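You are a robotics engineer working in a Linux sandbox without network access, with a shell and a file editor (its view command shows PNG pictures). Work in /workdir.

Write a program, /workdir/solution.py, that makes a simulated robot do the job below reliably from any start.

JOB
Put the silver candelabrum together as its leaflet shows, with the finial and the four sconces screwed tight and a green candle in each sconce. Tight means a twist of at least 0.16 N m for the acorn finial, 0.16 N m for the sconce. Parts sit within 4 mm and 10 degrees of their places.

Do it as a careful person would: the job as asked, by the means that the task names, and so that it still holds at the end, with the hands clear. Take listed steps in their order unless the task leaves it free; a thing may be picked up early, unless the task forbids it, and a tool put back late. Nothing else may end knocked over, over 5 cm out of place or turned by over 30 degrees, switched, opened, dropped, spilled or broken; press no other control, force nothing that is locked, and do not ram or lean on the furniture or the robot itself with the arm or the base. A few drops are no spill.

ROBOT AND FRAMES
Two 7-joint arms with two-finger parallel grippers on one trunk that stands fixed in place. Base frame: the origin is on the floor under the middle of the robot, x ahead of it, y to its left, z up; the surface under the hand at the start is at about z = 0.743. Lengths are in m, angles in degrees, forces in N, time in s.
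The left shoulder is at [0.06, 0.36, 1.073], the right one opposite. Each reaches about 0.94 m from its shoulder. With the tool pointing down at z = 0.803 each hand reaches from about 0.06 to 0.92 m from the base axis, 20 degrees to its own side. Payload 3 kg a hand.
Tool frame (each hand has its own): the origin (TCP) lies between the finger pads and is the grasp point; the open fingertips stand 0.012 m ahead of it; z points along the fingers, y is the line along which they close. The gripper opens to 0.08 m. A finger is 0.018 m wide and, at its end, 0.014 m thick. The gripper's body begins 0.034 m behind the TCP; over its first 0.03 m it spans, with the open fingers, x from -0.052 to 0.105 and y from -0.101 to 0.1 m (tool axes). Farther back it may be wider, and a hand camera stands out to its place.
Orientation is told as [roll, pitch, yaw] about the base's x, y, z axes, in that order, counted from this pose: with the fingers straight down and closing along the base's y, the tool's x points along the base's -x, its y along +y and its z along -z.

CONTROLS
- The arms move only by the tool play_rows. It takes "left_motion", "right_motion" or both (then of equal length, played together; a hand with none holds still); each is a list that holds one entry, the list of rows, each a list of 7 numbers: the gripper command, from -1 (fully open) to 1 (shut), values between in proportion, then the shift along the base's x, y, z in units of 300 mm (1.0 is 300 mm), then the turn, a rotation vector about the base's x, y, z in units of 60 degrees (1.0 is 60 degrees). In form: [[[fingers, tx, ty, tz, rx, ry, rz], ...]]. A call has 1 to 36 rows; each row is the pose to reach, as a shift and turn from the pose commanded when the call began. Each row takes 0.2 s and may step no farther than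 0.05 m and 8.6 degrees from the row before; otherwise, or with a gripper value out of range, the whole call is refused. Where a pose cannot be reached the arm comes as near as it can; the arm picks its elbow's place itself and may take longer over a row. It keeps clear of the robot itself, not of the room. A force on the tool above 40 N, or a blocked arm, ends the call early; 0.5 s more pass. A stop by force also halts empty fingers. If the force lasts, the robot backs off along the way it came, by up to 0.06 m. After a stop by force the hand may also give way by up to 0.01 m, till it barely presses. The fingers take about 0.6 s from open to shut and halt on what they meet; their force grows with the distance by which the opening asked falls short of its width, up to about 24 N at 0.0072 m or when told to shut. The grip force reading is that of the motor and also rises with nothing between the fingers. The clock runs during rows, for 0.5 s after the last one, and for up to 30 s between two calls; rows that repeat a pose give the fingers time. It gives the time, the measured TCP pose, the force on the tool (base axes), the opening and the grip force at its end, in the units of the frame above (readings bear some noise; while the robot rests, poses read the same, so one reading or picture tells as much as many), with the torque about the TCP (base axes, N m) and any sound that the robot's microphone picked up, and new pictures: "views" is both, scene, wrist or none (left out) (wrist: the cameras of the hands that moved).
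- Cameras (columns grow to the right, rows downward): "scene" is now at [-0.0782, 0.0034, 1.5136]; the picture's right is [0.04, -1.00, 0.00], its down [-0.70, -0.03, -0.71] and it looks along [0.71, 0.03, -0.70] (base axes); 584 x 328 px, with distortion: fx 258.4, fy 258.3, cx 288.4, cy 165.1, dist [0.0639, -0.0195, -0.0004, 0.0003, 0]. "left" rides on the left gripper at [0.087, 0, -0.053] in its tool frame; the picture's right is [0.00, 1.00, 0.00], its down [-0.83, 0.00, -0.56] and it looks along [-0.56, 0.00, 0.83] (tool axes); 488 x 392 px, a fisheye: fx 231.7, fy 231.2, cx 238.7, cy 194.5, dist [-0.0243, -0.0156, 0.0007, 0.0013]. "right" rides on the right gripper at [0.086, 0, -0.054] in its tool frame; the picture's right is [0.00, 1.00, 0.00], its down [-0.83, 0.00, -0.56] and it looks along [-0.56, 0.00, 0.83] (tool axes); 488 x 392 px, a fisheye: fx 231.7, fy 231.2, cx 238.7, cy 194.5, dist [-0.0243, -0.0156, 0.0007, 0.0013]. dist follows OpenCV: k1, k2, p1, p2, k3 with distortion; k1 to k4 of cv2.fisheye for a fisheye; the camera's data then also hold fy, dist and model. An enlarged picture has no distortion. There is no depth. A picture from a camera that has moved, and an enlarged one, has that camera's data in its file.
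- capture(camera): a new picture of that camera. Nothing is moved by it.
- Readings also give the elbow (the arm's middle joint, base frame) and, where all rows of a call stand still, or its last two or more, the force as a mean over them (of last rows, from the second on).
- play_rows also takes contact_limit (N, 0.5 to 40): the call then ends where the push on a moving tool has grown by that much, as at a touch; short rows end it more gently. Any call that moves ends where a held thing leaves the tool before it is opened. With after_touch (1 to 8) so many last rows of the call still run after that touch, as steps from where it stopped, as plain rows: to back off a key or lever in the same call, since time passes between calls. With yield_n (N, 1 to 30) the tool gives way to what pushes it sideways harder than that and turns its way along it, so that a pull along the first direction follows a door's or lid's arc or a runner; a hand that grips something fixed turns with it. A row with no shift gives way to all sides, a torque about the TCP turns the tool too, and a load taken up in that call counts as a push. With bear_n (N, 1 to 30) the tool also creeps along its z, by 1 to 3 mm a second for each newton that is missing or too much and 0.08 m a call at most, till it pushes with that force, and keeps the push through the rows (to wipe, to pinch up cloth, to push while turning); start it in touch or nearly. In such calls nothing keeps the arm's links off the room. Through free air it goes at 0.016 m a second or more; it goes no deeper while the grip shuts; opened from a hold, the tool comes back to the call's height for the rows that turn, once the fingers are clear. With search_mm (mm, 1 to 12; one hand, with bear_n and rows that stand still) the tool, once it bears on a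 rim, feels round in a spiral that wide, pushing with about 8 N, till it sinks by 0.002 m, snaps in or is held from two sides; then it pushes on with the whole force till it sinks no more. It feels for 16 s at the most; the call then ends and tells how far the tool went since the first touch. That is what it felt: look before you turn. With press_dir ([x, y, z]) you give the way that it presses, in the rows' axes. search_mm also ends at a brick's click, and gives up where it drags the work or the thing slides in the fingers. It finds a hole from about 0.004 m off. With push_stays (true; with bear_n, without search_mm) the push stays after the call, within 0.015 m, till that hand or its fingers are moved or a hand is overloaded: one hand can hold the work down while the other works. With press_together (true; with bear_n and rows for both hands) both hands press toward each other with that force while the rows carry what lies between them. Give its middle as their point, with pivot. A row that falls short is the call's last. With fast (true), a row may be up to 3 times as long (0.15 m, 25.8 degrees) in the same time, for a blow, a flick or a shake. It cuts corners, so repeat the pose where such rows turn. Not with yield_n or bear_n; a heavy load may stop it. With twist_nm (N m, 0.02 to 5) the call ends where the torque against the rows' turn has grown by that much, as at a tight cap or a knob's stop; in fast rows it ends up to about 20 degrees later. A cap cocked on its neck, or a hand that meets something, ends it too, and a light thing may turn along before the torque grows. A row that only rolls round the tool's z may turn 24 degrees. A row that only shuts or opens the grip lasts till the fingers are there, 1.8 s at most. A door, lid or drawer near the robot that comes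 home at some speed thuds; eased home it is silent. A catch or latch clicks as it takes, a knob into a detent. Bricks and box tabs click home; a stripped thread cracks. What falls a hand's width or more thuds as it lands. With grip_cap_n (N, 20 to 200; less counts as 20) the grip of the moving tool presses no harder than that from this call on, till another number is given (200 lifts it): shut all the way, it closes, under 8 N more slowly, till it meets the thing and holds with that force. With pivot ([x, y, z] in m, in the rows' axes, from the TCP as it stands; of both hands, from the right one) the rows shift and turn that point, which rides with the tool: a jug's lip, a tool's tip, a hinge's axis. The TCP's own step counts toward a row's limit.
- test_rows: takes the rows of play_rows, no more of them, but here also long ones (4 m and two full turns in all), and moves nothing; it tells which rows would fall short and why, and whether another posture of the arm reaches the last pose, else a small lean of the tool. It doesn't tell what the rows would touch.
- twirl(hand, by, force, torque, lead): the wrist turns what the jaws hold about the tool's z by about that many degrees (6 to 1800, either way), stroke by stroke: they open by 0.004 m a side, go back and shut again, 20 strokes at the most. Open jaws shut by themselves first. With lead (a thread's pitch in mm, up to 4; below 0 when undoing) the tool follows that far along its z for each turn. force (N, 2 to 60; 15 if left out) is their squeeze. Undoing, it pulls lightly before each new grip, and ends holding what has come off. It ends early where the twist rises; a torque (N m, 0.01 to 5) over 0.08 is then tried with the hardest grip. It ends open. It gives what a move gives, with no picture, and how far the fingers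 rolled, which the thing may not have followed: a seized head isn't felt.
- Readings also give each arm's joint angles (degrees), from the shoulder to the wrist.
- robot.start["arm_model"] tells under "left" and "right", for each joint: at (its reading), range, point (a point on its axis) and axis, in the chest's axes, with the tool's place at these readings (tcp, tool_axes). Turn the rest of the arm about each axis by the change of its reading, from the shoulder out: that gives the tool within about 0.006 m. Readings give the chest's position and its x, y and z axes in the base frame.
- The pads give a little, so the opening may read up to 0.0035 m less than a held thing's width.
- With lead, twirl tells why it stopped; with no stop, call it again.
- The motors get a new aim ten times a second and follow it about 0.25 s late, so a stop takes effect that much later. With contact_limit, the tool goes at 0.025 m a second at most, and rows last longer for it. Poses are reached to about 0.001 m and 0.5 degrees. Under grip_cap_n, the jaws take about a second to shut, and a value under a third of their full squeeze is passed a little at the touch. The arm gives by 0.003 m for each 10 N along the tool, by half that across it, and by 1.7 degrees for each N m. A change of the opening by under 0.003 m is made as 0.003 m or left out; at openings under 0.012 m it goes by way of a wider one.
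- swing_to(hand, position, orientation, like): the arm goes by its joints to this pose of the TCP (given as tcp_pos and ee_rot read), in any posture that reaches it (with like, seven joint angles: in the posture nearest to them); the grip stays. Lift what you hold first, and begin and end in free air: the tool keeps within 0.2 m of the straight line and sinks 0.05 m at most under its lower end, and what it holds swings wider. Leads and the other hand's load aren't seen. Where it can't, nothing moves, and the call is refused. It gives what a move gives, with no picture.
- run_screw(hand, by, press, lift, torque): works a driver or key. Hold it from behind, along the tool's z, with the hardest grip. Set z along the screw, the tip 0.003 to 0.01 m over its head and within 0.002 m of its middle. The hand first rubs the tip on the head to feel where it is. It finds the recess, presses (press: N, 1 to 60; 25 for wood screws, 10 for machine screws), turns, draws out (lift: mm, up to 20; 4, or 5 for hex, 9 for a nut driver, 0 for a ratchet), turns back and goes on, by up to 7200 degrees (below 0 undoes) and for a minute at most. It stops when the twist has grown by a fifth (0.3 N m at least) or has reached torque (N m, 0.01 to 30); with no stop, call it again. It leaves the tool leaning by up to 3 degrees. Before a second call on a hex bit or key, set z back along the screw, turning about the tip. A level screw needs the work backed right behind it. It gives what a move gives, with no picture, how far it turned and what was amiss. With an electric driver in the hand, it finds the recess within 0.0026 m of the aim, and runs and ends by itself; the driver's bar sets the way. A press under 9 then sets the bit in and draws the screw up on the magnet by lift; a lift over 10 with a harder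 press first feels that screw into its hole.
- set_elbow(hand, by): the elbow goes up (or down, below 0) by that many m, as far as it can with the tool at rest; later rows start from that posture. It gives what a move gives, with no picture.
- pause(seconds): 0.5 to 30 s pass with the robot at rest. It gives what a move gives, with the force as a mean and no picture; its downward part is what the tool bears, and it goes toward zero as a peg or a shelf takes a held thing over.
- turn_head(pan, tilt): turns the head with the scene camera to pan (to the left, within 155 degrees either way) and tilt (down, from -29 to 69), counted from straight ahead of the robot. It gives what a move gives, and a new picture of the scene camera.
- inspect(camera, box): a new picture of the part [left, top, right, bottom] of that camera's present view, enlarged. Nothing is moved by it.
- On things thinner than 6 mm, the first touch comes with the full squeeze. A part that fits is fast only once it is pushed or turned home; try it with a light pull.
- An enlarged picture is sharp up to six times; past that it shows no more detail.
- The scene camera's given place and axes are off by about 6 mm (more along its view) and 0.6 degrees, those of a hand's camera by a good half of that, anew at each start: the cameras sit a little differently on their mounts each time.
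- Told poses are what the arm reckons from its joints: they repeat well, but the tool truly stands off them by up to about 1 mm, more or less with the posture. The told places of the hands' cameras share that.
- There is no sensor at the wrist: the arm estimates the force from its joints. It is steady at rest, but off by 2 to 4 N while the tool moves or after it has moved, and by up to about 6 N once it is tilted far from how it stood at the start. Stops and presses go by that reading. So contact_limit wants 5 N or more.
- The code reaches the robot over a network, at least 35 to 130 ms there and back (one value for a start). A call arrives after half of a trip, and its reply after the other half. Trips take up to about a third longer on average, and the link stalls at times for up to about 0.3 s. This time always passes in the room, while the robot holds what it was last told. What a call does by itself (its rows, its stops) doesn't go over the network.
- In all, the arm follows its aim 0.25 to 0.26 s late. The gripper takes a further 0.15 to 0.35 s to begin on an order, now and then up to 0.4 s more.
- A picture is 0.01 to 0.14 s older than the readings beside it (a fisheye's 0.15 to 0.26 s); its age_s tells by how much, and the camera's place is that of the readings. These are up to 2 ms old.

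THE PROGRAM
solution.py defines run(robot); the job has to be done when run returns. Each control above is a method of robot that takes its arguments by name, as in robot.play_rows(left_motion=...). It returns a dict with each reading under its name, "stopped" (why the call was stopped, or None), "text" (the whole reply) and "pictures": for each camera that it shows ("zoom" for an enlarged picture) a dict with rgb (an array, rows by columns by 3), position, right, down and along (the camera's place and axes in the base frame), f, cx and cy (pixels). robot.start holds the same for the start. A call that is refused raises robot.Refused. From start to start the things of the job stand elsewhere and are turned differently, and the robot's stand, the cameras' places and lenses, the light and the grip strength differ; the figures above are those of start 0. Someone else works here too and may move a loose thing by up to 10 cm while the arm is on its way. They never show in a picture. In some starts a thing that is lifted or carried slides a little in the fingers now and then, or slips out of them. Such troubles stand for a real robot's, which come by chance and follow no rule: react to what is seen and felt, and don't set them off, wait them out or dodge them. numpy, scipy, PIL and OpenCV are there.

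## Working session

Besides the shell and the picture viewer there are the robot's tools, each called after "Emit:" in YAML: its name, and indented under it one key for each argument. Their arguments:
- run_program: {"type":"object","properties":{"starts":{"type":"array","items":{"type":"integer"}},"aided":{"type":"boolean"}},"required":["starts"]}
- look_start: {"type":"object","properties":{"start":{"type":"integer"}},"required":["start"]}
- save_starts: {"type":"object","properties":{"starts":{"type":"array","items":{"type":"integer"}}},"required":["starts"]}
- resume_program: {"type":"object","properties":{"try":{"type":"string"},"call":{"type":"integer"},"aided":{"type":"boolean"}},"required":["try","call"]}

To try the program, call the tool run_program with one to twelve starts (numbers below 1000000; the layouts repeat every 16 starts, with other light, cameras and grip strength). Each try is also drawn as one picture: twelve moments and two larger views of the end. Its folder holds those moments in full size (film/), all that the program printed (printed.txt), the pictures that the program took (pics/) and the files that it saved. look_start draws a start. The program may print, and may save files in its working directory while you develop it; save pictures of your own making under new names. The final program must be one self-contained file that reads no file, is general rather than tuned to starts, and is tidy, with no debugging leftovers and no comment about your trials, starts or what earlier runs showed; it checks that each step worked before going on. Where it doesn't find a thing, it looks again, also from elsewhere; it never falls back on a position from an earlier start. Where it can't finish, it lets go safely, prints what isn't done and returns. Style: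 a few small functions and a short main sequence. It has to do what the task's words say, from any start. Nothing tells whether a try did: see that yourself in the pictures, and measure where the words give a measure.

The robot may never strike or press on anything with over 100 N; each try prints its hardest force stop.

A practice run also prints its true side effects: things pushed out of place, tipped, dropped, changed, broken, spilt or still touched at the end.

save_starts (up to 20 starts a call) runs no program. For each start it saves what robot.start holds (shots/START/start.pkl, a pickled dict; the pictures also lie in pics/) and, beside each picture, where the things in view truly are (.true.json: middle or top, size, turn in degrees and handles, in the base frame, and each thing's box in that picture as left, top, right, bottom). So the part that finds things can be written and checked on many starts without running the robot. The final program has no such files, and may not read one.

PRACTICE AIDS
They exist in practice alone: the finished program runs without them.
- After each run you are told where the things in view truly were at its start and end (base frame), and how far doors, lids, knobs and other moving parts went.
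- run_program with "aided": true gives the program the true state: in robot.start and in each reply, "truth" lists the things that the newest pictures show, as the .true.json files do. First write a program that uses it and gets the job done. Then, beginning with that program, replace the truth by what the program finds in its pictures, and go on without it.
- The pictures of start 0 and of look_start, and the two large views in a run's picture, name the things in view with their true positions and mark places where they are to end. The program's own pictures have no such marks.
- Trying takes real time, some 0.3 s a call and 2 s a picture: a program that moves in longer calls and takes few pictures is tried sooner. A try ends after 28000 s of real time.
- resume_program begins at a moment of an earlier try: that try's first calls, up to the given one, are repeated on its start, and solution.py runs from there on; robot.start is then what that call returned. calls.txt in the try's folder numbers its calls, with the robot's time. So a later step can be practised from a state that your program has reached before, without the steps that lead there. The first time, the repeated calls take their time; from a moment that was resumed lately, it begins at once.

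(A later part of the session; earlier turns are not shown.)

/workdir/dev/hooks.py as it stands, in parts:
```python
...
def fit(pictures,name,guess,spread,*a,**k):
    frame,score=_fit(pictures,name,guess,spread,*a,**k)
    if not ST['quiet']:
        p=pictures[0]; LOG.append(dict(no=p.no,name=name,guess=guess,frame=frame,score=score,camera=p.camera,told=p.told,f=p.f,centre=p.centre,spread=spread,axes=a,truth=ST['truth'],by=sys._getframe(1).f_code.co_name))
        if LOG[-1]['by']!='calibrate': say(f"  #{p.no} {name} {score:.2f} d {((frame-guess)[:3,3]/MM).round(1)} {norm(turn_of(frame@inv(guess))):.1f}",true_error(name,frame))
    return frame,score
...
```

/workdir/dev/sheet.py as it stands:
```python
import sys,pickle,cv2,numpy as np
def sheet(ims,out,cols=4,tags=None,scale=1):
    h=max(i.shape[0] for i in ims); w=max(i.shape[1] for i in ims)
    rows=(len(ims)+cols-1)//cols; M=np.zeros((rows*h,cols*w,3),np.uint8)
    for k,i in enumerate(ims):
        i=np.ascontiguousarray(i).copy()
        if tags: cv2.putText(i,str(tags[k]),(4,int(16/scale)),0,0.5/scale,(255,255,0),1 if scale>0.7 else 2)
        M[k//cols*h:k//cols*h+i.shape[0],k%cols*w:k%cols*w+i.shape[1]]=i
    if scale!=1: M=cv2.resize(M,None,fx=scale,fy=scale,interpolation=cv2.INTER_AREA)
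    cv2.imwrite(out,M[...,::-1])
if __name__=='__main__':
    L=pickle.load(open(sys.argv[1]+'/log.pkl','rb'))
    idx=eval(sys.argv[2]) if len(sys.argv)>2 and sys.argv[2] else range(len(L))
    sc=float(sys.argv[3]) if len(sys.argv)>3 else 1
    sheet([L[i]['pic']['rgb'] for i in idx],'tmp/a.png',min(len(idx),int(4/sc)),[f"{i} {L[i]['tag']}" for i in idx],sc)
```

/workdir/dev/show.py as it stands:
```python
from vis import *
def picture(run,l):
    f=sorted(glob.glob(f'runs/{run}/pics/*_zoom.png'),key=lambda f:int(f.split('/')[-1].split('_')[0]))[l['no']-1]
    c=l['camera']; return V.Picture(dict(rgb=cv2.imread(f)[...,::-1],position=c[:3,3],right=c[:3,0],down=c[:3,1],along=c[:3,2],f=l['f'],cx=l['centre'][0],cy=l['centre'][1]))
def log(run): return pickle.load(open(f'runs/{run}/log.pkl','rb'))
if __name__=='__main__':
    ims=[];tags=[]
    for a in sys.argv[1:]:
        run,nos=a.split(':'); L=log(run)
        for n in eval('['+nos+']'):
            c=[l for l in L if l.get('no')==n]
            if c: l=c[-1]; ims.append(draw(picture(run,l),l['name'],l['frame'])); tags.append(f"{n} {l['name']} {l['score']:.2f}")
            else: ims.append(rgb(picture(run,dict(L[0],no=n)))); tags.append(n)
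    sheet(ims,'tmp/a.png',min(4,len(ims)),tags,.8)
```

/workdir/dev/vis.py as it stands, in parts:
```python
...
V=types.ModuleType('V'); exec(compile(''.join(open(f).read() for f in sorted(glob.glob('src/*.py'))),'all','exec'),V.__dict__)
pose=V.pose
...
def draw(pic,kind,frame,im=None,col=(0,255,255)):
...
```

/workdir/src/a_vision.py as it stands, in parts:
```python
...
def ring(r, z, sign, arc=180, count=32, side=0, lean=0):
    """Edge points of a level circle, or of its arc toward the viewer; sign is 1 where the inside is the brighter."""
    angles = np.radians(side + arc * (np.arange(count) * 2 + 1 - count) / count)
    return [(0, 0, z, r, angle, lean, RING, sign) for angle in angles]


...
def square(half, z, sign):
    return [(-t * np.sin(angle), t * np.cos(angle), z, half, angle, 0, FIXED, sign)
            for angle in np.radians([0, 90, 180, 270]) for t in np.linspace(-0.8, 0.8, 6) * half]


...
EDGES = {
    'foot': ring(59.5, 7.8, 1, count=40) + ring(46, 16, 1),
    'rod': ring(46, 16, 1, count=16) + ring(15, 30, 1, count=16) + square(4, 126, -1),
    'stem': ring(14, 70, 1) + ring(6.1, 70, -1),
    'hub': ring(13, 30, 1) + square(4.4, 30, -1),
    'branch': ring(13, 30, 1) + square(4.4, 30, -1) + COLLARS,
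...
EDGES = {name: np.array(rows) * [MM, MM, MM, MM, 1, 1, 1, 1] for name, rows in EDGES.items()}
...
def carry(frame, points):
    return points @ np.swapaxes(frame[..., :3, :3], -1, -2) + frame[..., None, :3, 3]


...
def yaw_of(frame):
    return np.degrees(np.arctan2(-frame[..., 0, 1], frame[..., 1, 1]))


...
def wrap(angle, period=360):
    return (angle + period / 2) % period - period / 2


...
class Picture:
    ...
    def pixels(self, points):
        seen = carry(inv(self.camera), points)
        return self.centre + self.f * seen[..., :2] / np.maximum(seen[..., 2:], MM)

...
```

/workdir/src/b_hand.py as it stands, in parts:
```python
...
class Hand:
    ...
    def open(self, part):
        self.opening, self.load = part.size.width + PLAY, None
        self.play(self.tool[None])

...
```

```bash
cd /workdir && cat > dev/ctx.sh <<'EOF'
#!/bin/sh
awk -v a=$2 -v b=$3 '{n=substr($1,2)+0; if(n>=a&&n<=b) print}' /workdir/runs/$1/trace.txt | grep -v 'STOP play_rows ose now' | cut -c1-${4:-170}
EOF
chmod +x dev/ctx.sh; echo s6; dev/ctx.sh 028_start6 78 310; echo s9; dev/ctx.sh 028_start9 265 290;  dev/ctx.sh 028_start9 455 468; dev/ctx.sh 028_start9 505 518; dev/ctx.sh 028_start9 560 580
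```

```text
s6
[84 196s]   #18 branch 0.73 d [ 1.2 -0.7  0. ] 0.1 err [-0.6  0.5  0.2] tilt 0
[84 196s] PICK right branch [ 0.75  -0.432  0.758] y-29 t0
[91 210s]   STOP play_rows ng left the tool; the commanded pose is now the measured one [0.4, -0.8, 0.4] [1.4, -0.1, -1.1]
[91 210s]   HEARD thud
[91 210s] MISHAP the branch has slipped
[104 228s] SURVEY 0.7302 [0.73] 16 pa[ 0.385 -0.524] pa[ 0.434 -0.578] pa[ 0.484 -0.628] pa[ 0.593 -0.639] sc[ 0.453 -0.689] sc[ 0.365 -0.602] sc[ 0.33  -0.474] sc[ 0.514
[107 252s]   #23 branch 0.10 d [-4.   0.2  0.5] 7.7 err [-741.7 -461.5  100.6] tilt 0
[110 255s]   #24 branch 0.23 d [ 0.4  0.4 -2. ] 0.5 err [-737.3 -461.3   98.2] tilt 0
[115 266s]   #25 branch 0.72 d [ 1.5 -0.4  0. ] 0.3 err [-0.7  0.   0.2] tilt 0
[115 266s] PICK right branch [ 0.755 -0.428  0.758] y-29 t0
[125 290s]   #26 stem 0.82 d [0.6 0.3 0. ] 0.0 err [-0.1 -0.4  0.2] tilt 0
[129 298s]   SHORT right [ 0.018 -0.89   0.859] [ 0.7 -0.2 27.1] [ 0.1 -0.3 -0.4] [-77.7, 14.3, -16.4, 131.3, 7.3, 34.9, 40.4]
[131 306s]   SEARCH ['the right tool went since the first touch: [0.0001, -0.0005, 0.0]', 'stopped in row 8 (right hand): it sank and bears again, or is held from two sid
[131 306s]   STOP play_rows d from two sides; the commanded pose is now the measured one [-0.8, -0.2, 2.3] [1.2, 2.3, 1.1]
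[131 306s] MISHAP the branch does not go on
[131 306s] INSERT branch [ 0.5 -0.1 27.1] [1.2, 2.3, 1.1] w 28.9
[132 307s] SPOT [ 0.181 -0.705  0.73 ]
[151 342s] SURVEY 0.7302 [0.73] 16 pa[ 0.385 -0.524] pa[ 0.433 -0.578] pa[ 0.484 -0.628] pa[ 0.593 -0.64 ] sc[ 0.33  -0.474] sc[ 0.364 -0.603] sc[ 0.514 -0.786] sc[ 0.452
[154 375s]   #31 branch 0.12 d [-4.   1.7  1.7] 4.0 err [-165.3 -182.2  101.8] tilt 0
[157 378s]   #32 branch 0.19 d [ 0.1  0.7 -2. ] 1.6 err [-161.2 -183.2   98.2] tilt 0
[161 385s]   #33 branch 0.75 d [ 0.5 -0.1  0. ] 0.1 err [-0.3  0.7  0.2] tilt 0
[161 385s] PICK right branch [ 0.18  -0.705  0.758] y28 t0
[172 404s]   #34 stem 0.38 d [0.6 0.4 0. ] 0.0 err [ 0.3 -0.4  0.2] tilt 0
[174 406s]   #35 stem 0.16 d [2.  4.2 0. ] 0.0 err [1.7 3.3 0.2] tilt 0
[174 406s] MISHAP the stem is not seen where it is expected
[175 408s] SPOT [ 0.226 -0.75   0.73 ]
[194 441s] SURVEY 0.7302 [0.73] 16 pa[ 0.385 -0.524] pa[ 0.433 -0.578] pa[ 0.484 -0.628] pa[ 0.593 -0.64 ] sc[ 0.33  -0.474] sc[ 0.364 -0.602] sc[ 0.453 -0.69 ] sc[ 0.513
[198 476s]   #40 branch 0.10 d [-4.   0.7 -0.2] 7.4 err [-211.7 -139.7  100. ] tilt 0
[200 477s]   #41 branch 0.22 d [ 0.7  1.1 -2. ] 0.4 err [-207.  -139.3   98.2] tilt 0
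[204 485s]   #42 branch 0.74 d [ 0.7 -0.6  0. ] 0.1 err [-0.1  0.8  0.2] tilt 0
[204 485s] PICK right branch [ 0.226 -0.749  0.758] y15 t0
[213 501s]   #43 stem 0.81 d [0.7 1.1 0. ] 0.0 err [-0.  -0.3  0.2] tilt 0
[217 510s]   SHORT right [ 0.019 -0.889  0.858] [ 0.  -1.  27.3] [-0.1 -0.1  0.2] [-75.9, 14.6, -18.2, 131.0, 8.0, 35.4, -49.4]
[219 529s]   SEARCH ['the right tool went since the first touch: [0.0024, 0.0003, 0.0011]']
[219 529s] MISHAP the branch does not go on
[219 529s] INSERT branch [ 2.2 -0.5 28.3] [-7.3, -1.7, 4.4] w 28.9
[220 530s] SPOT [ 0.217 -0.747  0.73 ]
[221 532s]   SHORT right [ 0.021 -0.889  0.93 ] [ 4.3  1.6 -3.6] [-0.6 -0.1 -0.2] [-73.6, 9.4, -20.1, 130.6, 4.7, 41.0, -46.5]
[239 565s] SURVEY 0.7302 [0.73] 16 pa[ 0.385 -0.524] pa[ 0.433 -0.578] pa[ 0.484 -0.628] pa[ 0.593 -0.639] sc[ 0.453 -0.689] sc[ 0.364 -0.602] sc[ 0.33  -0.474] sc[ 0.513
[242 599s]   #48 branch 0.11 d [-2.9  0.3  1.9] 7.9 err [-201.5 -143.7  102.1] tilt 0
[245 602s]   #49 branch 0.15 d [ 0.8  0.6 -2. ] 7.9 err [-197.8 -143.4   98.2] tilt 0
[249 609s]   #50 branch 0.73 d [ 0.5 -0.3  0. ] 0.0 err [-0.9  0.6  0.2] tilt 0
[249 609s] PICK right branch [ 0.216 -0.745  0.758] y18 t0
[258 626s]   #51 stem 0.83 d [0.7 0.6 0. ] 0.0 err [0.1 0.6 0.2] tilt 0
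[262 637s] INSERT branch [ 0.2 -0.3 -0.1] [1.7, 1.0, -2.8] w 28.9
[266 644s]   #52 branch 0.58 d [-0.  -0.2 -0.7] 0.2 err [ 0.1  0.4 -0.6] tilt 0
[271 656s]   #53 finial 0.61 d [0.2 0.4 0. ] 0.0 err [-0.4  0.5  0.2] tilt 0
[271 656s] PICK right finial [ 0.65  -0.264  0.744] y-2 t0
[279 670s]   STOP play_rows ng left the tool; the commanded pose is now the measured one [0.0, 0.4, -0.6] [2.5, 1.2, 0.6]
[279 670s]   HEARD thud
[279 670s] MISHAP the finial has slipped
[291 688s] SURVEY 0.7302 [0.73] 16 pa[ 0.385 -0.524] pa[ 0.434 -0.577] pa[ 0.484 -0.628] pa[ 0.593 -0.64 ] sc[ 0.331 -0.474] sc[ 0.364 -0.603] sc[ 0.514 -0.785] sc[ 0.453
[295 718s]   #58 finial 0.15 d [-2.7 -4.   2. ] 0.0 err [-589.5 -582.6  138.2] tilt 0
[298 721s]   #59 finial 0.27 d [ 0.7 -0.2 -2. ] 0.0 err [-586.1 -578.8  134.2] tilt 0
[303 734s]   #60 finial 0.63 d [-0.4 -0.   0. ] 0.0 err [0.5 0.1 0.2] tilt 0
[303 734s] PICK right finial [ 0.606 -0.311  0.744] y-20 t0
s9
[267 539s]   #31 pan 0.83 d [ 0.9 -1.3  0. ] 0.0 err [ 0.2 -1.4  1. ] tilt 0
[267 539s] PICK right pan [ 0.77  -0.132  0.749] y57 t0
[273 550s] MISHAP the fingers missed the pan
[283 563s] SURVEY 0.735 [0.734] 16 pa[ 0.838 -0.165] pa[ 0.85  -0.011] sc[ 0.777 -0.196] sc[ 0.673 -0.175] sc[ 0.579 -0.168] sc[ 0.828 -0.21 ] ca[ 0.722 -0.266] ca[ 0.547
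[285 580s]   #36 pan 0.08 d [-3.4  1.9  1. ] 0.0 err [-76.1  98.6   2. ] tilt 0
[287 581s]   #37 pan 0.09 d [-2.8 -1.4 -2. ] 0.0 err [-75.5  95.3  -1. ] tilt 0
[459 925s]   #50 pan 0.69 d [-0.3 -1.5  0. ] 0.0 err [-0.1 -0.3  1. ] tilt 0
[463 934s]   SHORT right [ 0.56  -0.668  0.904] [-0.5  0.1  4.3] [ 0.2 -0.1 -0.1] [-7.3, 20.7, -25.0, 119.0, 12.6, 42.5, -10.2]
[465 946s]   SEARCH ['the right tool went since the first touch: [-0.0067, -0.0099, -0.0002]']
[465 946s] INSERT sconce [ -7.3 -10.1  -0.3] [8.6, 3.7, 3.0] w 29.5
[510 1035s]   #52 pan 0.58 d [13.9  0.8  0. ] 0.0 err [-0.8 -0.4  1. ] tilt 0
[514 1043s]   SHORT right [ 0.502 -0.571  0.904] [-0.4 -0.1  4.3] [-0.   0.1 -0.1] [-4.6, 5.5, -20.7, 139.3, 3.4, 35.6, -5.5]
[516 1056s]   SEARCH ['the right tool went since the first touch: [-0.0053, 0.0021, -0.0001]', 'stopped in row 8 (right hand): it sank and bears again, or is held from tw
[516 1056s]   STOP play_rows d from two sides; the commanded pose is now the measured one [-0.5, -3.2, 0.7] [-0.7, 1.6, 1.7]
[516 1056s] INSERT sconce [-6.2  2.4 -0.2] [-0.7, 1.6, 1.7] w 29.1
[564 1146s]   #54 pan 0.13 d [ 13.7 -13.9   0. ] 0.0 err [-10.5  12.8   1. ] tilt 0
[566 1147s]   #55 pan 0.07 d [-9.6  9.   0. ] 0.0 err [-33.8  35.7   1. ] tilt 0
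[566 1147s] MISHAP the pan is not seen where it is expected
[567 1149s] SPOT [ 0.618 -0.151  0.735]
```

```bash
cd /workdir && awk '$1>=461&&$1<=467' runs/028_start9/joints.txt; awk '$1>=512&&$1<=517' runs/028_start9/joints.txt; awk '$1>=485&&$1<=490' runs/028_start2/joints.txt;  awk '$1>=150&&$1<=156' runs/028_start10/joints.txt; awk '$1>=117&&$1<=123' runs/028_start7/joints.txt; grep -h INSERT runs/028*/trace.txt | awk '{print $4, $0}' | sort -s -k1,1 | sed 's/ \[[0-9]* [0-9]*s\] INSERT [a-z]*//' | python3 -c "
import sys,re,collections,numpy as np
D=collections.defaultdict(list)
for l in sys.stdin:
    k=l.split()[0]; v=[float(x) for x in re.findall(r'-?\d+\.?\d*',l)]; D[k].append(v)
for k,v in D.items(): v=np.array(v); print(k,np.sort(v[:,2])); print('   Fz',np.sort(v[:,5])[[0,len(v)//2,-3,-2,-1]])
"; python3 dev/show.py 028_start6:26,34,35,51
```

```text
461 play_ r [ 0.56  -0.669  0.93 ] [  0   0 -30] [ -7  19 -26 118  12  46 -10] [4.1, 0.8, 3.2] 0.0298
462 play_ r [ 0.56  -0.669  0.93 ] [  0   0 -30] [ -7  19 -26 118  11  45  -9] [3.4, 0.5, 2.3] 0.0298
463 play_ r [ 0.56  -0.668  0.908] [  0   0 -30] [ -7  21 -25 119  13  42 -10] [2.5, 1.2, 3.2] 0.0298
464 play_ r [ 0.56  -0.668  0.908] [  0   0 -30] [ -7  21 -25 119  13  42 -10] [2.8, 0.9, 3.0] 0.0298
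465 play_ r [ 0.553 -0.678  0.904] [  0   0 -31] [ -8  21 -25 119  13  42 -11] [8.6, 3.7, 3.0] 0.0295
466 play_ r [ 0.553 -0.678  0.904] [  0   0 -31] [ -8  21 -25 119  13  42 -10] [8.5, 3.8, 3.4] 0.0295
467 play_ r [ 0.551 -0.678  0.903] [   0    0 -122] [  5  25 -40 118  22  44  75] [5.1, 0.4, 6.4] 0.0295
512 play_ r [ 0.501 -0.571  0.93 ] [  0   0 -22] [ -4   3 -21 139   2  39  -4] [2.2, 2.5, 3.7] 0.0295
513 play_ r [ 0.501 -0.57   0.93 ] [  0   0 -23] [ -4   3 -21 139   1  38  -3] [1.9, 1.7, 3.5] 0.0295
514 play_ r [ 0.501 -0.571  0.909] [  0   0 -22] [ -5   6 -21 139   3  36  -6] [1.1, 1.5, 4.2] 0.0295
515 play_ r [ 0.501 -0.571  0.909] [  0   0 -22] [ -5   6 -21 139   3  36  -6] [2.0, 1.3, 2.3] 0.0295
516 play_ r [ 0.496 -0.568  0.904] [  0   0 -24] [ -5   5 -21 141   3  34  -4] [-0.7, 1.6, 1.7] 0.0291
517 play_ r [ 0.496 -0.568  0.904] [  0   0 -24] [ -5   5 -21 141   3  34  -4] [-0.9, 1.1, 1.4] 0.0291
485 play_ r [ 0.697 -0.542  0.932] [  0   0 -36] [  7  31 -26 100  17  53  10] [-0.7, 1.4, -0.5] 0.0296
486 play_ r [ 0.696 -0.542  0.931] [  0   0 -35] [  7  31 -26 100  16  53   9] [-0.4, 0.9, -1.2] 0.0296
487 play_ r [ 0.696 -0.542  0.911] [  1   0 -35] [  6  32 -25 100  18  51   8] [0.6, 1.5, -1.4] 0.0296
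488 play_ r [ 0.696 -0.541  0.91 ] [  1   0 -35] [  6  32 -25 100  18  51   8] [-1.4, 0.9, 4.6] 0.0296
489 play_ r [ 0.704 -0.548  0.906] [  0   0 -40] [  5  34 -25  98  18  51  13] [-4.8, 2.1, 4.1] 0.0296
490 play_ r [ 0.704 -0.548  0.906] [  0   0 -40] [  5  34 -25  98  18  51  13] [-4.5, 2.1, 4.4] 0.0296
150 play_ r [ 0.599 -0.555  0.915] [  0   0 -22] [-10  16 -10 122   4  42   0] [0.0, 1.3, 1.3] 0.0244
151 play_ r [ 0.599 -0.556  0.914] [  0   0 -22] [-10  16 -10 122   4  42   0] [0.1, 1.6, 0.8] 0.0244
152 play_ r [ 0.599 -0.556  0.894] [  0  -1 -22] [-11  19  -9 123   5  38  -1] [1.8, -0.8, 5.4] 0.0244
153 play_ r [ 0.599 -0.556  0.894] [  0  -1 -22] [-11  19  -9 123   5  38  -1] [2.3, -0.7, 3.9] 0.0244
154 play_ r [ 0.6   -0.557  0.89 ] [  0   0 -22] [-11  19  -9 122   5  39  -1] [-0.9, 1.3, 0.8] 0.0244
155 play_ r [ 0.6   -0.557  0.89 ] [  0   0 -22] [-11  19  -9 122   5  39  -1] [-0.8, 1.0, 0.3] 0.0244
156 play_ r [ 0.599 -0.557  0.89 ] [   0    0 -110] [  3  21 -23 122  13  40  81] [-3.0, 2.5, 1.2] 0.0244
117 play_ r [ 0.606 -0.524  0.92 ] [  0   0 -55] [ -2  16 -15 122   6  42  34] [-0.5, -0.3, -2.5] 0.029
118 play_ r [ 0.606 -0.524  0.92 ] [  0   0 -55] [ -2  16 -15 122   6  42  33] [-0.2, 0.3, -2.2] 0.029
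119 play_ r [ 0.605 -0.523  0.901] [  1   0 -55] [ -2  18 -14 123   8  39  33] [2.1, -0.3, -2.2] 0.029
120 play_ r [ 0.606 -0.524  0.898] [  0   0 -55] [ -2  18 -14 123   8  39  33] [3.6, 0.2, -0.4] 0.029
121 play_ r [ 0.607 -0.522  0.874] [  0   0 -55] [ -3  21 -14 123   8  37  32] [-6.8, -3.4, 4.9] 0.029
122 play_ r [ 0.607 -0.522  0.874] [  0   0 -54] [ -3  21 -14 123   8  37  32] [0.2, -0.2, 1.0] 0.0449
123 play_ r [ 0.608 -0.521  0.957] [  0   0 -54] [ -1  12 -15 121   5  48  35] [-0.8, 0.4, -0.5] 0.0449
branch [-0.1  0.   0.1  0.1  0.2  0.4  0.4  0.5  1.9  9.4 27.1 28.3]
   Fz [-3.5 -0.8  2.   4.4  4.9]
candle [-0.3 -0.3 -0.3 -0.3 -0.2 -0.2 -0.2 -0.2 -0.2 -0.2 -0.2 -0.1 -0.1 -0.1
  0.   0.   0.   0.   0.   0.   0.   0.   0.   0.1  0.1  0.1  0.2  0.3
  0.4  0.4  0.4  0.4  0.5  0.6  0.7  0.8  0.8  1.   1.   8.2]
   Fz [-2.   1.   3.1  3.7  3.9]
finial [-0.2 -0.1  0.   0.   0.1  0.2  0.2  0.2  0.3  0.4]
   Fz [-1.   0.8  1.7  1.8  3.9]
pan [-0.3 -0.3 -0.3 -0.2 -0.1 -0.1 -0.1 -0.1 -0.1 -0.1 -0.   0.  -0.   0.
 -0.   0.  -0.   0.1  0.1  0.1  0.1  0.1  0.2  0.2  0.2  0.3  0.3  0.3
  0.4  0.4  0.4  0.4  0.5  0.5  0.5  0.6  0.8  3.4  5.6  6.6]
   Fz [-1.   1.3  3.8  4.2  4.5]
sconce [-0.6 -0.5 -0.4 -0.4 -0.4 -0.3 -0.3 -0.2 -0.2 -0.1 -0.1 -0.1 -0.1 -0.1
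 -0.1 -0.   0.  -0.   0.  -0.  -0.  -0.   0.1  0.1  0.1  0.1  0.1  0.1
  0.2  0.2  0.2  0.3  0.3  0.3  0.3  0.3  0.4  0.4  0.4  0.9 16.1]
   Fz [-2.4  1.3  4.1  4.2  4.4]
stem [ 9.3 10.5 11.  11.  11.2 11.8 11.8 11.9 12.5 21.3]
   Fz [0.3 2.7 4.2 4.2 5.3]
```

View /workdir/tmp/a.png

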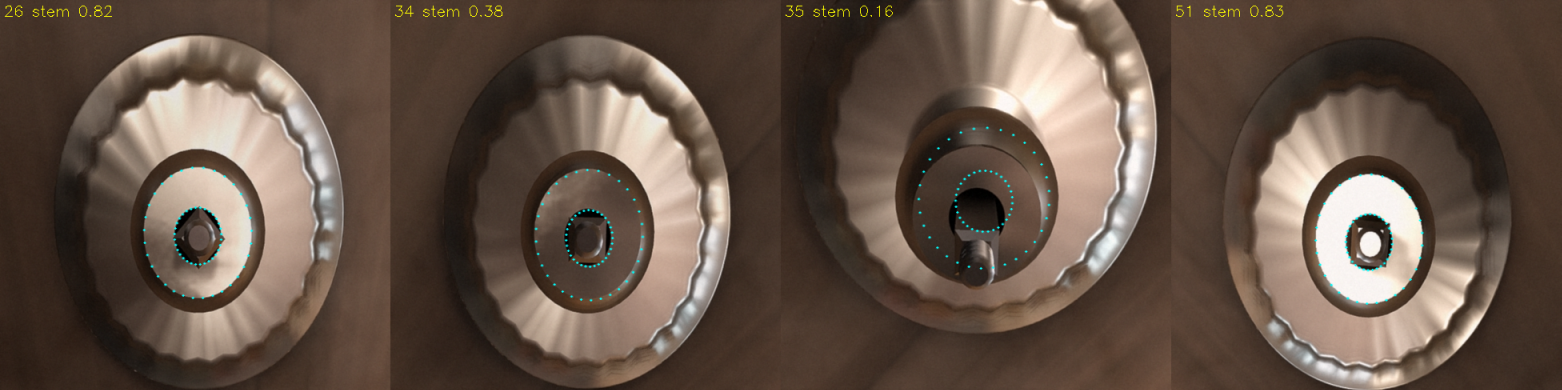

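```bash
cd /workdir && cat dev/show.py dev/t9.py; grep ' l ' runs/028_start0/joints.txt | awk '$1>=300' | cut -c1-110 | awk 'NR%2==1' | head -40; for r in runs/028*; do python3 - $r <<'EOF'
import sys,re,numpy as np
J={'l':[],'r':[]}
for l in open(sys.argv[1]+'/joints.txt'):
    g=re.findall(r'\[(.*?)\]',l); J[l.split()[2]].append([int(x) for x in g[2].split()])
print(sys.argv[1][5:],*[f"{k} {np.min(v,0)} {np.max(v,0)}" for k,v in J.items() if v])
EOF
done
```

```text
from vis import *
def picture(run,l):
    f=sorted(glob.glob(f'runs/{run}/pics/*_zoom.png'),key=lambda f:int(f.split('/')[-1].split('_')[0]))[l['no']-1]
    c=l['camera']; return V.Picture(dict(rgb=cv2.imread(f)[...,::-1],position=c[:3,3],right=c[:3,0],down=c[:3,1],along=c[:3,2],f=l['f'],cx=l['centre'][0],cy=l['centre'][1]))
def log(run): return pickle.load(open(f'runs/{run}/log.pkl','rb'))
if __name__=='__main__':
    ims=[];tags=[]
    for a in sys.argv[1:]:
        run,nos=a.split(':'); L=log(run)
        for n in eval('['+nos+']'):
            c=[l for l in L if l.get('no')==n]
            if c: l=c[-1]; ims.append(draw(picture(run,l),l['name'],l['frame'])); tags.append(f"{n} {l['name']} {l['score']:.2f}")
            else: ims.append(rgb(picture(run,dict(L[0],no=n)))); tags.append(n)
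    sheet(ims,'tmp/a.png',min(4,len(ims)),tags,.8)
from show import *
# foot true / false scores
for a in sys.argv[1:]:
    run,i=a.split(':'); L=log(run); c=[l for l in L if l['name']=='chart'][int(i)]
    P=[picture(run,p) for p in c['pics']]; T=V.Table(V.yaw_of(c['axes'])); T.level=c['level']; T.chart(P); print(a,end=' ')
    for f,s in T.search(P,'foot',2): print(f[:2,3].round(3),round(s,2),end=' | ')
    print()
334 play_ l [0.751 0.136 0.963] [   0   33 -156] [  35   30  -17  102  -32   30 -108] [-1.1, 1.1, -2.8] 0.0626
336 play_ l [0.866 0.029 0.913] [  0  45 150] [   4   62   24   68  -33   11 -171] [0.7, 1.5, -1.9] 0.0626
339 play_ l [0.866 0.03  0.845] [  0  45 150] [   7   70   21   63  -34    6 -171] [-0.1, -0.7, -0.7] 0.0626
341 play_ l [0.866 0.03  0.765] [  0  45 150] [   8   83   23   51  -34    6 -175] [-1.1, 0.5, -0.8] 0.0626
343 play_ l [0.866 0.029 0.76 ] [  0  45 150] [   9   84   22   50  -34    6 -174] [-1.3, -0.4, -1.1] 0.0469
345 play_ l [0.865 0.03  0.808] [  0  45 150] [   7   75   22   59  -36    6 -171] [-0.6, 0.2, -2.0] 0.0469
347 play_ l [ 0.695 -0.002  0.809] [  0  45 151] [  40   51  -17  105  -24  -23 -148] [-0.2, -0.8, -1.2] 0.046
349 play_ l [ 0.694 -0.002  0.784] [  0  44 151] [  40   55  -17  103  -23  -24 -148] [0.6, -1.2, -2.6] 0.0469
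351 play_ l [ 0.695 -0.002  0.761] [  0  45 151] [  41   59  -18  101  -22  -25 -148] [0.7, 0.0, -2.2] 0.0629
353 play_ l [ 0.694 -0.003  0.914] [  0  45 151] [  34   36  -11  110  -34  -13 -145] [0.5, 0.5, -1.8] 0.0629
355 play_ l [0.42  0.44  1.103] [0 0 0] [ 113   49 -136  144   33   78  -42] [0.7, -0.3, -0.5] 0.0629
617 set_e l [0.42  0.44  1.102] [0 0 0] [ 146   35 -161  146   12   68  -23] [-2.4, 0.9, -0.5] 0.0629
619 play_ l [ 0.722 -0.106  0.914] [  0  50 135] [ 164  -80 -110   84 -110   27 -138] [-1.0, -2.5, -2.0] 0.045
621 play_ l [ 0.722 -0.107  0.913] [  0  50 135] [ 164  -80 -110   84 -110   27 -138] [-0.8, -1.3, -2.8] 0.045
624 play_ l [ 0.722 -0.106  0.856] [  0  50 135] [ 164  -90 -107   81 -119   28 -140] [-2.2, -1.0, -1.7] 0.045
626 play_ l [ 0.721 -0.105  0.913] [  0  50 135] [ 162  -84 -105   85 -114   31 -140] [-0.6, -0.9, -1.7] 0.045
628 play_ l [0.513 0.27  1.044] [  0  16 -70] [106 -50 -74 126 -53  93 -16] [0.2, -0.6, -0.7] 0.0459
630 set_e l [0.421 0.441 1.103] [0 0 0] [  6 -35 -16 146 -10  68  -4] [-0.9, 0.0, -2.5] 0.0459
028_start0 l [  -2  -99 -161   50 -125  -25 -175] [164  84  24 146  33  93  29] r [ -45  -36  -49   38  -44   10 -181] [ 60  80  40 146  22 113  87]
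028_start10 l [  -5  -34  -14   61  -14   20 -166] [ 21  66  10 146   0  68   6] r [ -39  -34  -34   35  -58   -2 -180] [ 43  80  45 146  21  97  91]
028_start11 l [  -2  -34  -13   61  -14   26 -172] [ 21  67  11 146  -4  68   4] r [ -42  -35  -49   37  -50   -5 -184] [ 36  86  37 146  27 113  92]
028_start2 l [  4 -36 -21  67 -13  19 -10] [ 29  62   0 146  13  69   9] r [ -39  -35  -43   32  -53    6 -181] [ 54  89  39 146  28 112  85]
028_start4 l [  0 -35 -15  51 -10  24 -17] [ 24  71   1 146   4  68  -4] r [ -39  -35  -38   35  -60  -17 -180] [ 41  90  43 146  26 113  88]
028_start5 l [   1  -37  -27   41  -21    2 -188] [ 33  83  20 146   7  69  27] r [ -38  -34  -21   34  -67    1 -178] [ 42  85  33 146  13 113  87]
028_start6 l [ 16 -37 -25 146 -16  69   1] [ 16 -37 -25 146 -16  69   1] r [-152  -47  -58   77  -38   -5 -185] [ -2  54 151 165  50  87  95]
028_start7 l [  2 -35 -14  54  -8  37 -13] [ 24  68   3 146   4  68   6] r [ -39  -34  -56   36  -45    8 -185] [ 47  79  37 146  43 114  95]
028_start8 l [ -3 -34 -14  56  -8  26  -8] [ 23  68   8 146   2  68  28] r [ -48  -34  -48   37  -37    3 -184] [ 50  75  41 146  36 113  89]
028_start9 l [ -6 -34  -9  59 -10  35 -17] [ 19  66  10 146  -1  68   7] r [ -47  -34  -40   46  -64   -3 -181] [ 46  83  43 146  31 105  88]
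```

```bash
cd /workdir && python3 - <<'EOF'
import re
prev=None;pl=''
for l in open('runs/028_start6/joints.txt'):
    if l.split()[2]!='r': continue
    j=[int(x) for x in re.findall(r'\[(.*?)\]',l)[2].split()]
    f=abs(j[2])>90
    if f or prev: print(l[:100].strip())
    prev=f
EOF
cat dev/vis.py dev/e7.py
cat > dev/t10.py <<'EOF'
from show import *
# square on the stem
V.EDGES['sq0']=np.array(V.square(4,126,0))*[V.MM]*1*np.array([1,1,1,1,1e3,1e3,1e3,1e3])
V.EDGES['sq1']=np.array(V.square(4,126,-1))*[V.MM]*1*np.array([1,1,1,1,1e3,1e3,1e3,1e3])
ims=[];tags=[]
for run in sorted(glob.glob('runs/02[1568]_*')):
    run=run[5:]
    try: L=log(run)
    except: continue
    for l in L:
        if l.get('name')=='stem' and l.get('spread')==15 and l['truth']:
            t=[t for t in l['truth'] if 'foot' in t['name']]
            if not t: continue
            t=t[0]; p=picture(run,l); g=l['frame']@V.pose([0,0,-.03]); out=[]
            for n in('sq0','sq1'):
                f,s=V.fit([p],n,g,2,0,45); out.append(f"{n} {s:.2f} yaw {V.wrap(V.yaw_of(f)-t['yaw'],90):.1f} {((f[:2,3]-t['centre'][:2])*1e3).round(1)}")
                if n=='sq0':
                    im=draw(p,n,f); c=p.pixels(V.carry(f,np.array([[0,0,.126]])))[0].astype(int); ims.append(cv2.resize(im[max(c[1]-70,0):c[1]+70,max(c[0]-70,0):c[0]+70],(200,200))); tags.append(run[2:3]+run[9:]+' '+str(l['no']))
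            print(run,l['no'],round(l['score'],2),'prior',round(V.wrap(V.yaw_of(g)-t['yaw'],90),1),((g[:2,3]-t['centre'][:2])*1e3).round(1),*out,sep=' | ')
sheet(ims,'tmp/a.png',7,tags,1)
EOF
python3 dev/t10.py
```

```text
28 play_ r [ 0.54  -0.496  0.928] [  0   0 -15] [-115  -31   98  134   42   50  -30] [2.0, 0.6, 0.0]
29 set_e r [ 0.54  -0.497  0.928] [  0   0 -15] [-124  -14  109  136   20   42  -15] [1.5, 0.1, -0.5
31 play_ r [ 0.542 -0.496  0.928] [  0   0 -15] [-124  -14  109  136   21   41  -15] [1.9, 1.1, -0.4
32 play_ r [ 0.542 -0.497  0.85 ] [  0   0 -15] [-139  -26  126  135   39   35  -28] [1.8, 0.9, -0.1
33 play_ r [ 0.543 -0.496  0.849] [  0   0 -15] [-139  -26  126  135   38   35  -27] [0.8, 1.6, 0.4]
34 play_ r [ 0.541 -0.496  0.844] [  0   0 -15] [-140  -27  127  135   40   34  -28] [1.4, 0.9, 0.0]
35 play_ r [ 0.542 -0.497  0.843] [  0   0 -15] [-140  -27  127  135   39   35  -28] [3.3, -2.8, -0.
36 play_ r [ 0.541 -0.496  0.868] [  0   0 -15] [-136  -23  123  136   34   36  -25] [2.3, -0.1, -10
37 play_ r [ 0.541 -0.496  0.991] [  0   0 -15] [-95 -11  78 134  14  50 -11] [0.0, 0.1, -10.2] 0.00
47 play_ r [ 0.603 -0.385  0.9  ] [ 0  0 -4] [-128  -24  125  127   30   43  -19] [1.2, 0.4, 1.5] 0.
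48 play_ r [ 0.631 -0.359  0.901] [0 0 0] [-131  -27  130  121   29   44  -20] [1.2, 0.1, -0.1] 0.05
49 set_e r [ 0.632 -0.359  0.901] [0 0 0] [-151  -20  151  122   14   41   -9] [0.8, -0.1, 0.0] 0.05
50 play_ r [ 0.632 -0.36   0.901] [0 0 0] [-152  -20  151  122   15   41  -10] [1.0, 0.8, -0.3] 0.05
51 play_ r [ 0.632 -0.359  0.86 ] [0 0 0] [-138  -30  138  121   32   40  -21] [2.4, 0.3, -0.3] 0.05
53 play_ r [ 0.632 -0.359  0.86 ] [0 0 0] [-136  -31  136  121   33   41  -22] [2.2, -0.2, -0.1] 0.0
54 play_ r [ 0.633 -0.359  0.78 ] [0 0 0] [-136  -44  138  118   50   38  -32] [1.5, 0.3, -0.5] 0.05
55 play_ r [ 0.633 -0.359  0.78 ] [0 0 0] [-136  -44  138  118   50   38  -32] [1.5, 0.3, -0.5] 0.05
56 play_ r [ 0.632 -0.359  0.774] [0 0 0] [-137  -45  138  117   50   38  -32] [1.4, 0.1, 0.0] 0.053
57 play_ r [ 0.632 -0.36   0.774] [0 0 0] [-137  -45  138  117   50   38  -32] [1.1, 0.0, 0.1] 0.038
58 play_ r [ 0.632 -0.36   0.799] [0 0 0] [-134  -42  135  118   48   39  -31] [0.7, -0.7, -2.1] 0.0
59 play_ r [ 0.632 -0.36   0.93 ] [0 0 0] [-122  -29  119  120   33   50  -22] [1.4, 0.6, -1.7] 0.03
60 play_ r [ 0.279 -0.711  0.938] [  0   0 -54] [-113  -18   57  152   23   41  -21] [0.9, 0.9, -1.5
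import sys,pickle,time,glob,types; sys.path[:0]=['dev']
import numpy as np, cv2
from sheet import sheet
np.set_printoptions(suppress=True,linewidth=160)
V=types.ModuleType('V'); exec(compile(''.join(open(f).read() for f in sorted(glob.glob('src/*.py'))),'all','exec'),V.__dict__)
pose=V.pose
def rgb(pic): return np.ascontiguousarray((np.exp(pic.logs)-7.5).astype(np.uint8))
def draw(pic,kind,frame,im=None,col=(0,255,255)):
    im=rgb(pic) if im is None else im
    got=[]; old=cv2.remap
    def spy(a,at,*r,**k): got.append(at); return old(a,at,*r,**k)
    cv2.remap=spy
    try: pic.match(kind,frame[None],np.zeros((*im.shape[:2],2),np.float32))
    finally: cv2.remap=old
    for u,v in got[0][0]:
        if abs(u)+abs(v)<1e4: cv2.circle(im,(int(u*16),int(v*16)),14,col,-1,cv2.LINE_AA,4)
    return im
def load(run):
    L=pickle.load(open(f'runs/{run}/log.pkl','rb')); T={}
    for l in L:
        for t in l.get('truth') or []: T[t['name'].split()[-1],tuple(t['centre'])]=t
    T=[(k,np.array([*c[:2],t['foot_top_z'][0]+(.003 if k=='branch' else 0)])) for (k,c),t in T.items()]
    return L,T
def aimed(pic,T,kind,h=0.):
    def off(p):
        s=V.carry(V.inv(pic.camera),p[None]+[0,0,h])[0]; return np.hypot(*(pic.centre+pic.f*s[:2]/s[2]-244))
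    return min([p for k,p in T if k==kind],key=off)
def calib(L,T):
    P=[V.Picture(l['pic']) for l in L if l['tag']=='cal']; p=aimed(P[0],T,'pan')
    F=[V.fit([q],'pan',pose(p+[.004,-.004,.005]),[18,18,18,0,0,0]) for q in P]
    fix,pt,err=V.solve_mount(P,np.array([f[:3,3]+[0,0,.008] for f,s in F]))
    print('cal',np.round([s for f,s in F],2),(fix[:3,3]*1e3).round(1),V.turn_of(fix).round(2),((pt-p)*1e3-[0,0,8]).round(1),round(err,2))
    return fix,pt[2]-.008
def _run(robot):
    job=Job(robot); job.survey(); h=job.right; T=job.table; dice=np.random.default_rng(int(h.tcp[0]*1e4))
    job.attempt(job.place_foot)
    def truth(kind,p):
        return min([t for t in ST['truth'] if t['name'].split()[-1]==kind],key=lambda t:norm(np.subtract(t['centre'],p)[:2]))
    for kind,lean in [('stem',0),('branch',0),('finial',1),('pan',0),('pan',0),('sconce',0),('sconce',1),('candle',0),('candle',0)]:
      try:
        part=min([p for p in T.loose(kind) if not hasattr(p,'done')],key=lambda p:T.grip(h,p,ANY_TILT)[0]); part.done=1
        g=job.pick(part,job.hands,ANY_TILT)
        F,room=T.spots(part,100); tools=F@inv(g.hold)
        m=room-30*g.strain(tools)-.05*apart(F,g.tool)-.3*abs(g.roll(tools)-g.roll(g.tool))-300*(norm((F[:,:3,3]-h.shoulder)[:,:2],axis=1)>.85); f=F[m.argmax()]
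        t=raised(f,120 if not lean else 50)@inv(g.hold); job.travel(g,t)
        if lean: g.move(t@pose(turn=[0,-40 if t[2,2]>-.97 else 40,0]))
        g.fingers(60); g.load=None; g.move(raised(g.tool,40)); job.give_way(h); h.opening=80.
        p=f[:3,3]; part.frame=f
        for k in range(3):
            ys,ts=np.reshape(np.meshgrid(np.arange(0,360,15),[0,15,30]),(2,-1))
            V=h.aimed(tool_pose([0,0,T.level+[.26,.17,.12][k]],ys,ts),p); c=h.strain(V)+dice.uniform(0,1,len(V))
            if c.min()==np.inf: V=tool_pose(p+[0,0,.15],ys,ts); c=h.strain(V)
            job.travel(h,V[c.argmin()]); pic=h.look(p,[200,75,65][k]); tr=truth(kind,p); p=np.array(tr['centre'])
            LOG.append(dict(no=pic.no,name=kind,frame=f,score=0,camera=pic.camera,told=pic.told,f=pic.f,centre=pic.centre,truth=ST['truth'],by='DROP',it=tr,level=T.level))
        say('DROP',pic.no,kind,((p-f[:3,3])/MM).round(),tr); part.frame=pose([*p[:2],T.level],turn_of(f))
      except Mishap: h.load=job.left.load=None
    for i in range(2):
        P=job.overview(); T.chart(P)
021_start1 | 26 | 0.66 | prior | 0.4 | [ 0.3 -0.5] | sq0 0.79 yaw 0.5 [-0.3 -0.4] | sq1 0.36 yaw -14.9 [-0.6 -1.9]
021_start3 | 25 | 0.6 | prior | 0.3 | [ 0.8 -0.5] | sq0 0.76 yaw 1.1 [-0.  -0.4] | sq1 0.34 yaw -9.6 [ 1.7 -0.4]
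025_start5 | 32 | 0.79 | prior | 1.0 | [-1.9 -1.4] | sq0 0.79 yaw 1.5 [-1.1 -1.2] | sq1 0.40 yaw 13.3 [-2.7 -1.7]
026_start0 | 21 | 0.74 | prior | 0.3 | [-0.5  1. ] | sq0 0.80 yaw 0.5 [0.1 0.2] | sq1 0.44 yaw 2.2 [-0.9  1.7]
026_start2 | 21 | 0.75 | prior | 0.6 | [-0.9  0.1] | sq0 0.75 yaw 0.7 [-0.3 -0.4] | sq1 0.45 yaw 17.2 [-1.4 -0.9]
026_start3 | 21 | 0.66 | prior | -1.2 | [ 0.8 -0.4] | sq0 0.78 yaw -0.7 [-0.1 -0.3] | sq1 0.34 yaw 17.9 [ 1.2 -1.2]
026_start6 | 19 | 0.52 | prior | 0.1 | [-0.2  0.6] | sq0 0.68 yaw -0.3 [-0.6 -0. ] | sq1 0.42 yaw 4.3 [-1.8  1.6]
028_start0 | 21 | 0.76 | prior | 0.2 | [0.8 0.1] | sq0 0.80 yaw -0.1 [-0.  -0.4] | sq1 0.39 yaw 17.4 [1.6 0.4]
028_start10 | 21 | 0.57 | prior | 1.0 | [0.7 3.2] | sq0 0.83 yaw 0.1 [0.5 2.5] | sq1 0.35 yaw 16.1 [1.8 3.3]
028_start11 | 20 | 0.65 | prior | 0.2 | [-0.1  0.8] | sq0 0.72 yaw -0.0 [0.2 0.7] | sq1 0.39 yaw 0.4 [-1.3  0.9]
028_start2 | 21 | 0.76 | prior | 0.6 | [-1.4  0.7] | sq0 0.72 yaw 2.9 [-0.7  0.4] | sq1 0.43 yaw 11.2 [-2.  -0.1]
028_start4 | 29 | 0.52 | prior | 0.9 | [-1.8  0.4] | sq0 0.66 yaw -1.7 [-1.5  0.2] | sq1 0.42 yaw 2.8 [-3.   0.2]
028_start5 | 25 | 0.78 | prior | 1.3 | [-1.2 -0.5] | sq0 0.74 yaw -1.6 [-0.7 -0.4] | sq1 0.39 yaw 1.0 [-2.3 -0.5]
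028_start6 | 26 | 0.82 | prior | -44.7 | [-0.1  0.6] | sq0 0.72 yaw 2.7 [-0.3  0.1] | sq1 0.39 yaw 14.7 [-1.4  1. ]
028_start6 | 34 | 0.38 | prior | 0.3 | [0.3 0.6] | sq0 0.72 yaw -0.1 [-0.2  0.3] | sq1 0.37 yaw -5.8 [-1.   1.7]
028_start6 | 35 | 0.16 | prior | 0.3 | [1.7 4.3] | sq0 0.52 yaw -2.4 [0.4 5.6] | sq1 0.23 yaw -26.9 [2.  6.3]
028_start6 | 43 | 0.81 | prior | -44.7 | [-0.   0.7] | sq0 0.73 yaw 0.9 [-0.3  0.1] | sq1 0.38 yaw 14.4 [-1.4  1.1]
028_start6 | 51 | 0.83 | prior | 4.3 | [0.1 0.6] | sq0 0.75 yaw -0.5 [0.2 0.5] | sq1 0.43 yaw 2.3 [-0.8 -0.3]
028_start7 | 20 | 0.76 | prior | 1.3 | [-1.5 -0.7] | sq0 0.74 yaw 0.6 [-0.9 -0.5] | sq1 0.40 yaw 3.2 [-1.6 -1.7]
028_start8 | 21 | 0.79 | prior | 0.7 | [-1.2 -1.2] | sq0 0.73 yaw -0.0 [-0.6 -1.2] | sq1 0.43 yaw 17.5 [-1.2 -2.3]
028_start9 | 21 | 0.58 | prior | -0.6 | [-1.3 -0.7] | sq0 0.68 yaw 0.0 [-1.  -0.7] | sq1 0.39 yaw 0.8 [-2.6 -0.7]
```

View /workdir/tmp/a.png

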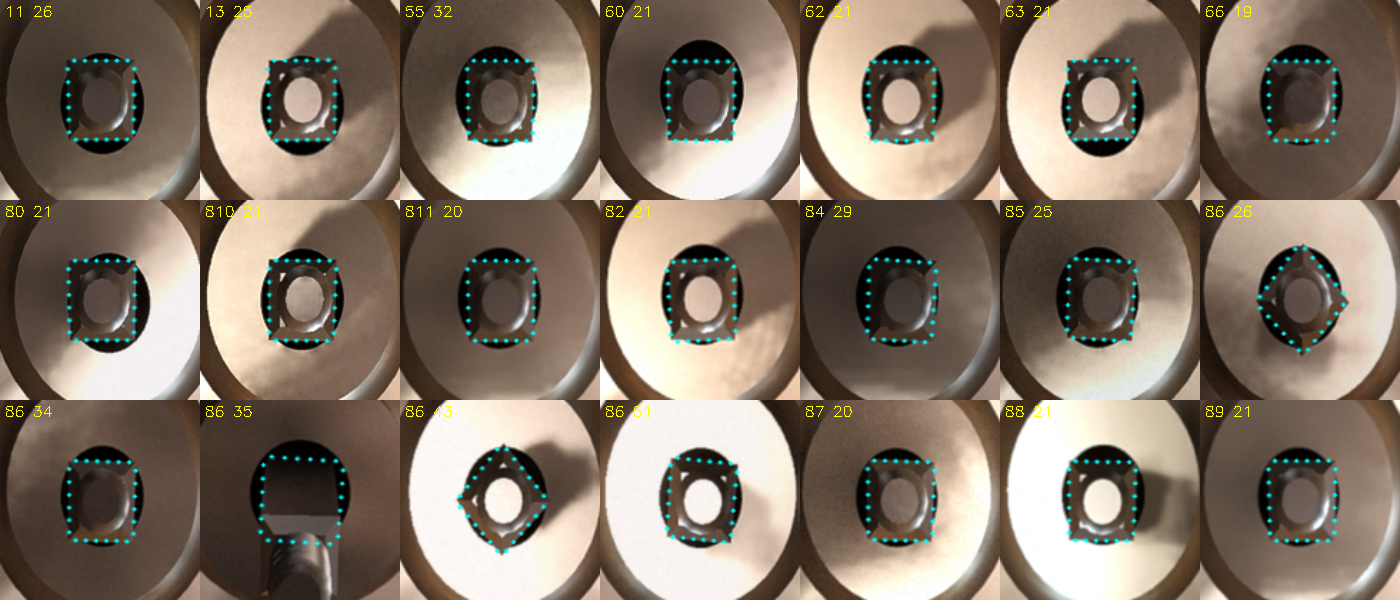

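```bash
cd /workdir && cat > dev/t10.py <<'EOF'
from show import *
S=[V.MM]*4+[1]*4; ring,square=V.ring,V.square
O=dict(a=ring(46,16,1,count=16)+square(4,126,0), b=ring(46,16,1,count=16)+ring(19.5,74,-1,count=16)+square(4,126,0)*2, c=ring(46,16,1,count=16)+ring(19.5,74,-1,count=16)+square(4,126,0),d=ring(14,100,0,count=16)+ring(19.5,74,-1,count=16)+square(4,126,0)*2)
for k,v in O.items(): V.EDGES[k]=np.array(v)*S
R={k:[] for k in O}; rng=np.random.default_rng(1)
for run in sorted(glob.glob('runs/02[1568]_*')):
    run=run[5:]
    try: L=log(run)
    except: continue
    for l in L:
        if l.get('name')=='stem' and l.get('spread')==15 and l['truth'] and l['score']>.2:
            t=[t for t in l['truth'] if 'foot' in t['name']][0]; p=picture(run,l); g=V.pose([*rng.uniform(-.008,.008,2),0])@l['frame']@V.pose([0,0,-.03],[0,0,rng.uniform(-45,45)])
            for n in O:
                f,s=V.fit([p],n,g,15,0,45); R[n].append([s,V.wrap(V.yaw_of(f)-t['yaw'],90),*(f[:2,3]-t['centre'][:2])*1e3])
for k,v in R.items(): v=np.array(v); print(k,np.sort(v[:,0]).round(2)[:6],'yaw',np.sort(abs(v[:,1])).round(1)[-6:],'xy',np.sort(np.hypot(v[:,2],v[:,3])).round(1)[-12:])
EOF
python3 dev/t10.py; cat dev/t8.py
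```

```text
a [0.46 0.5  0.5  0.52 0.52 0.53] yaw [ 4.5  6.3  7.  10.3 12.4 14.2] xy [0.5 0.6 0.6 0.6 0.6 0.6 0.8 1.1 1.3 1.3 1.8 2.1]
b [0.41 0.43 0.44 0.45 0.45 0.45] yaw [12.3 12.4 15.9 17.3 18.3 18.5] xy [0.8 0.9 0.9 1.2 1.3 1.4 1.4 1.4 1.5 1.5 1.6 2.7]
c [0.37 0.38 0.41 0.44 0.45 0.46] yaw [12.4 13.8 16.1 18.2 18.8 20. ] xy [0.6 0.9 0.9 0.9 0.9 1.  1.3 1.4 1.4 1.5 1.6 2.5]
d [0.37 0.4  0.4  0.4  0.42 0.43] yaw [ 6.8  6.8 16.9 24.5 35.5 39.1] xy [1.  1.2 1.3 1.4 1.4 1.6 1.7 1.8 1.9 1.9 2.  3.2]
from show import *
for a in sys.argv[1:]:
    run,i=a.split(':'); L=log(run); c=[l for l in L if l['name']=='chart'][int(i)]
    P=[picture(run,p) for p in c['pics']]; T=V.Table(V.yaw_of(c['axes'])); T.level=c['level']; t=time.time(); T.chart(P); T.find_parts(P)
    print(a,len(T.parts),round(time.time()-t,1),' '.join(f"{'L'*V.lies(p.frame)}{p.kind[:2]}{p.frame[:2,3].round(3)}" for p in T.parts))
```

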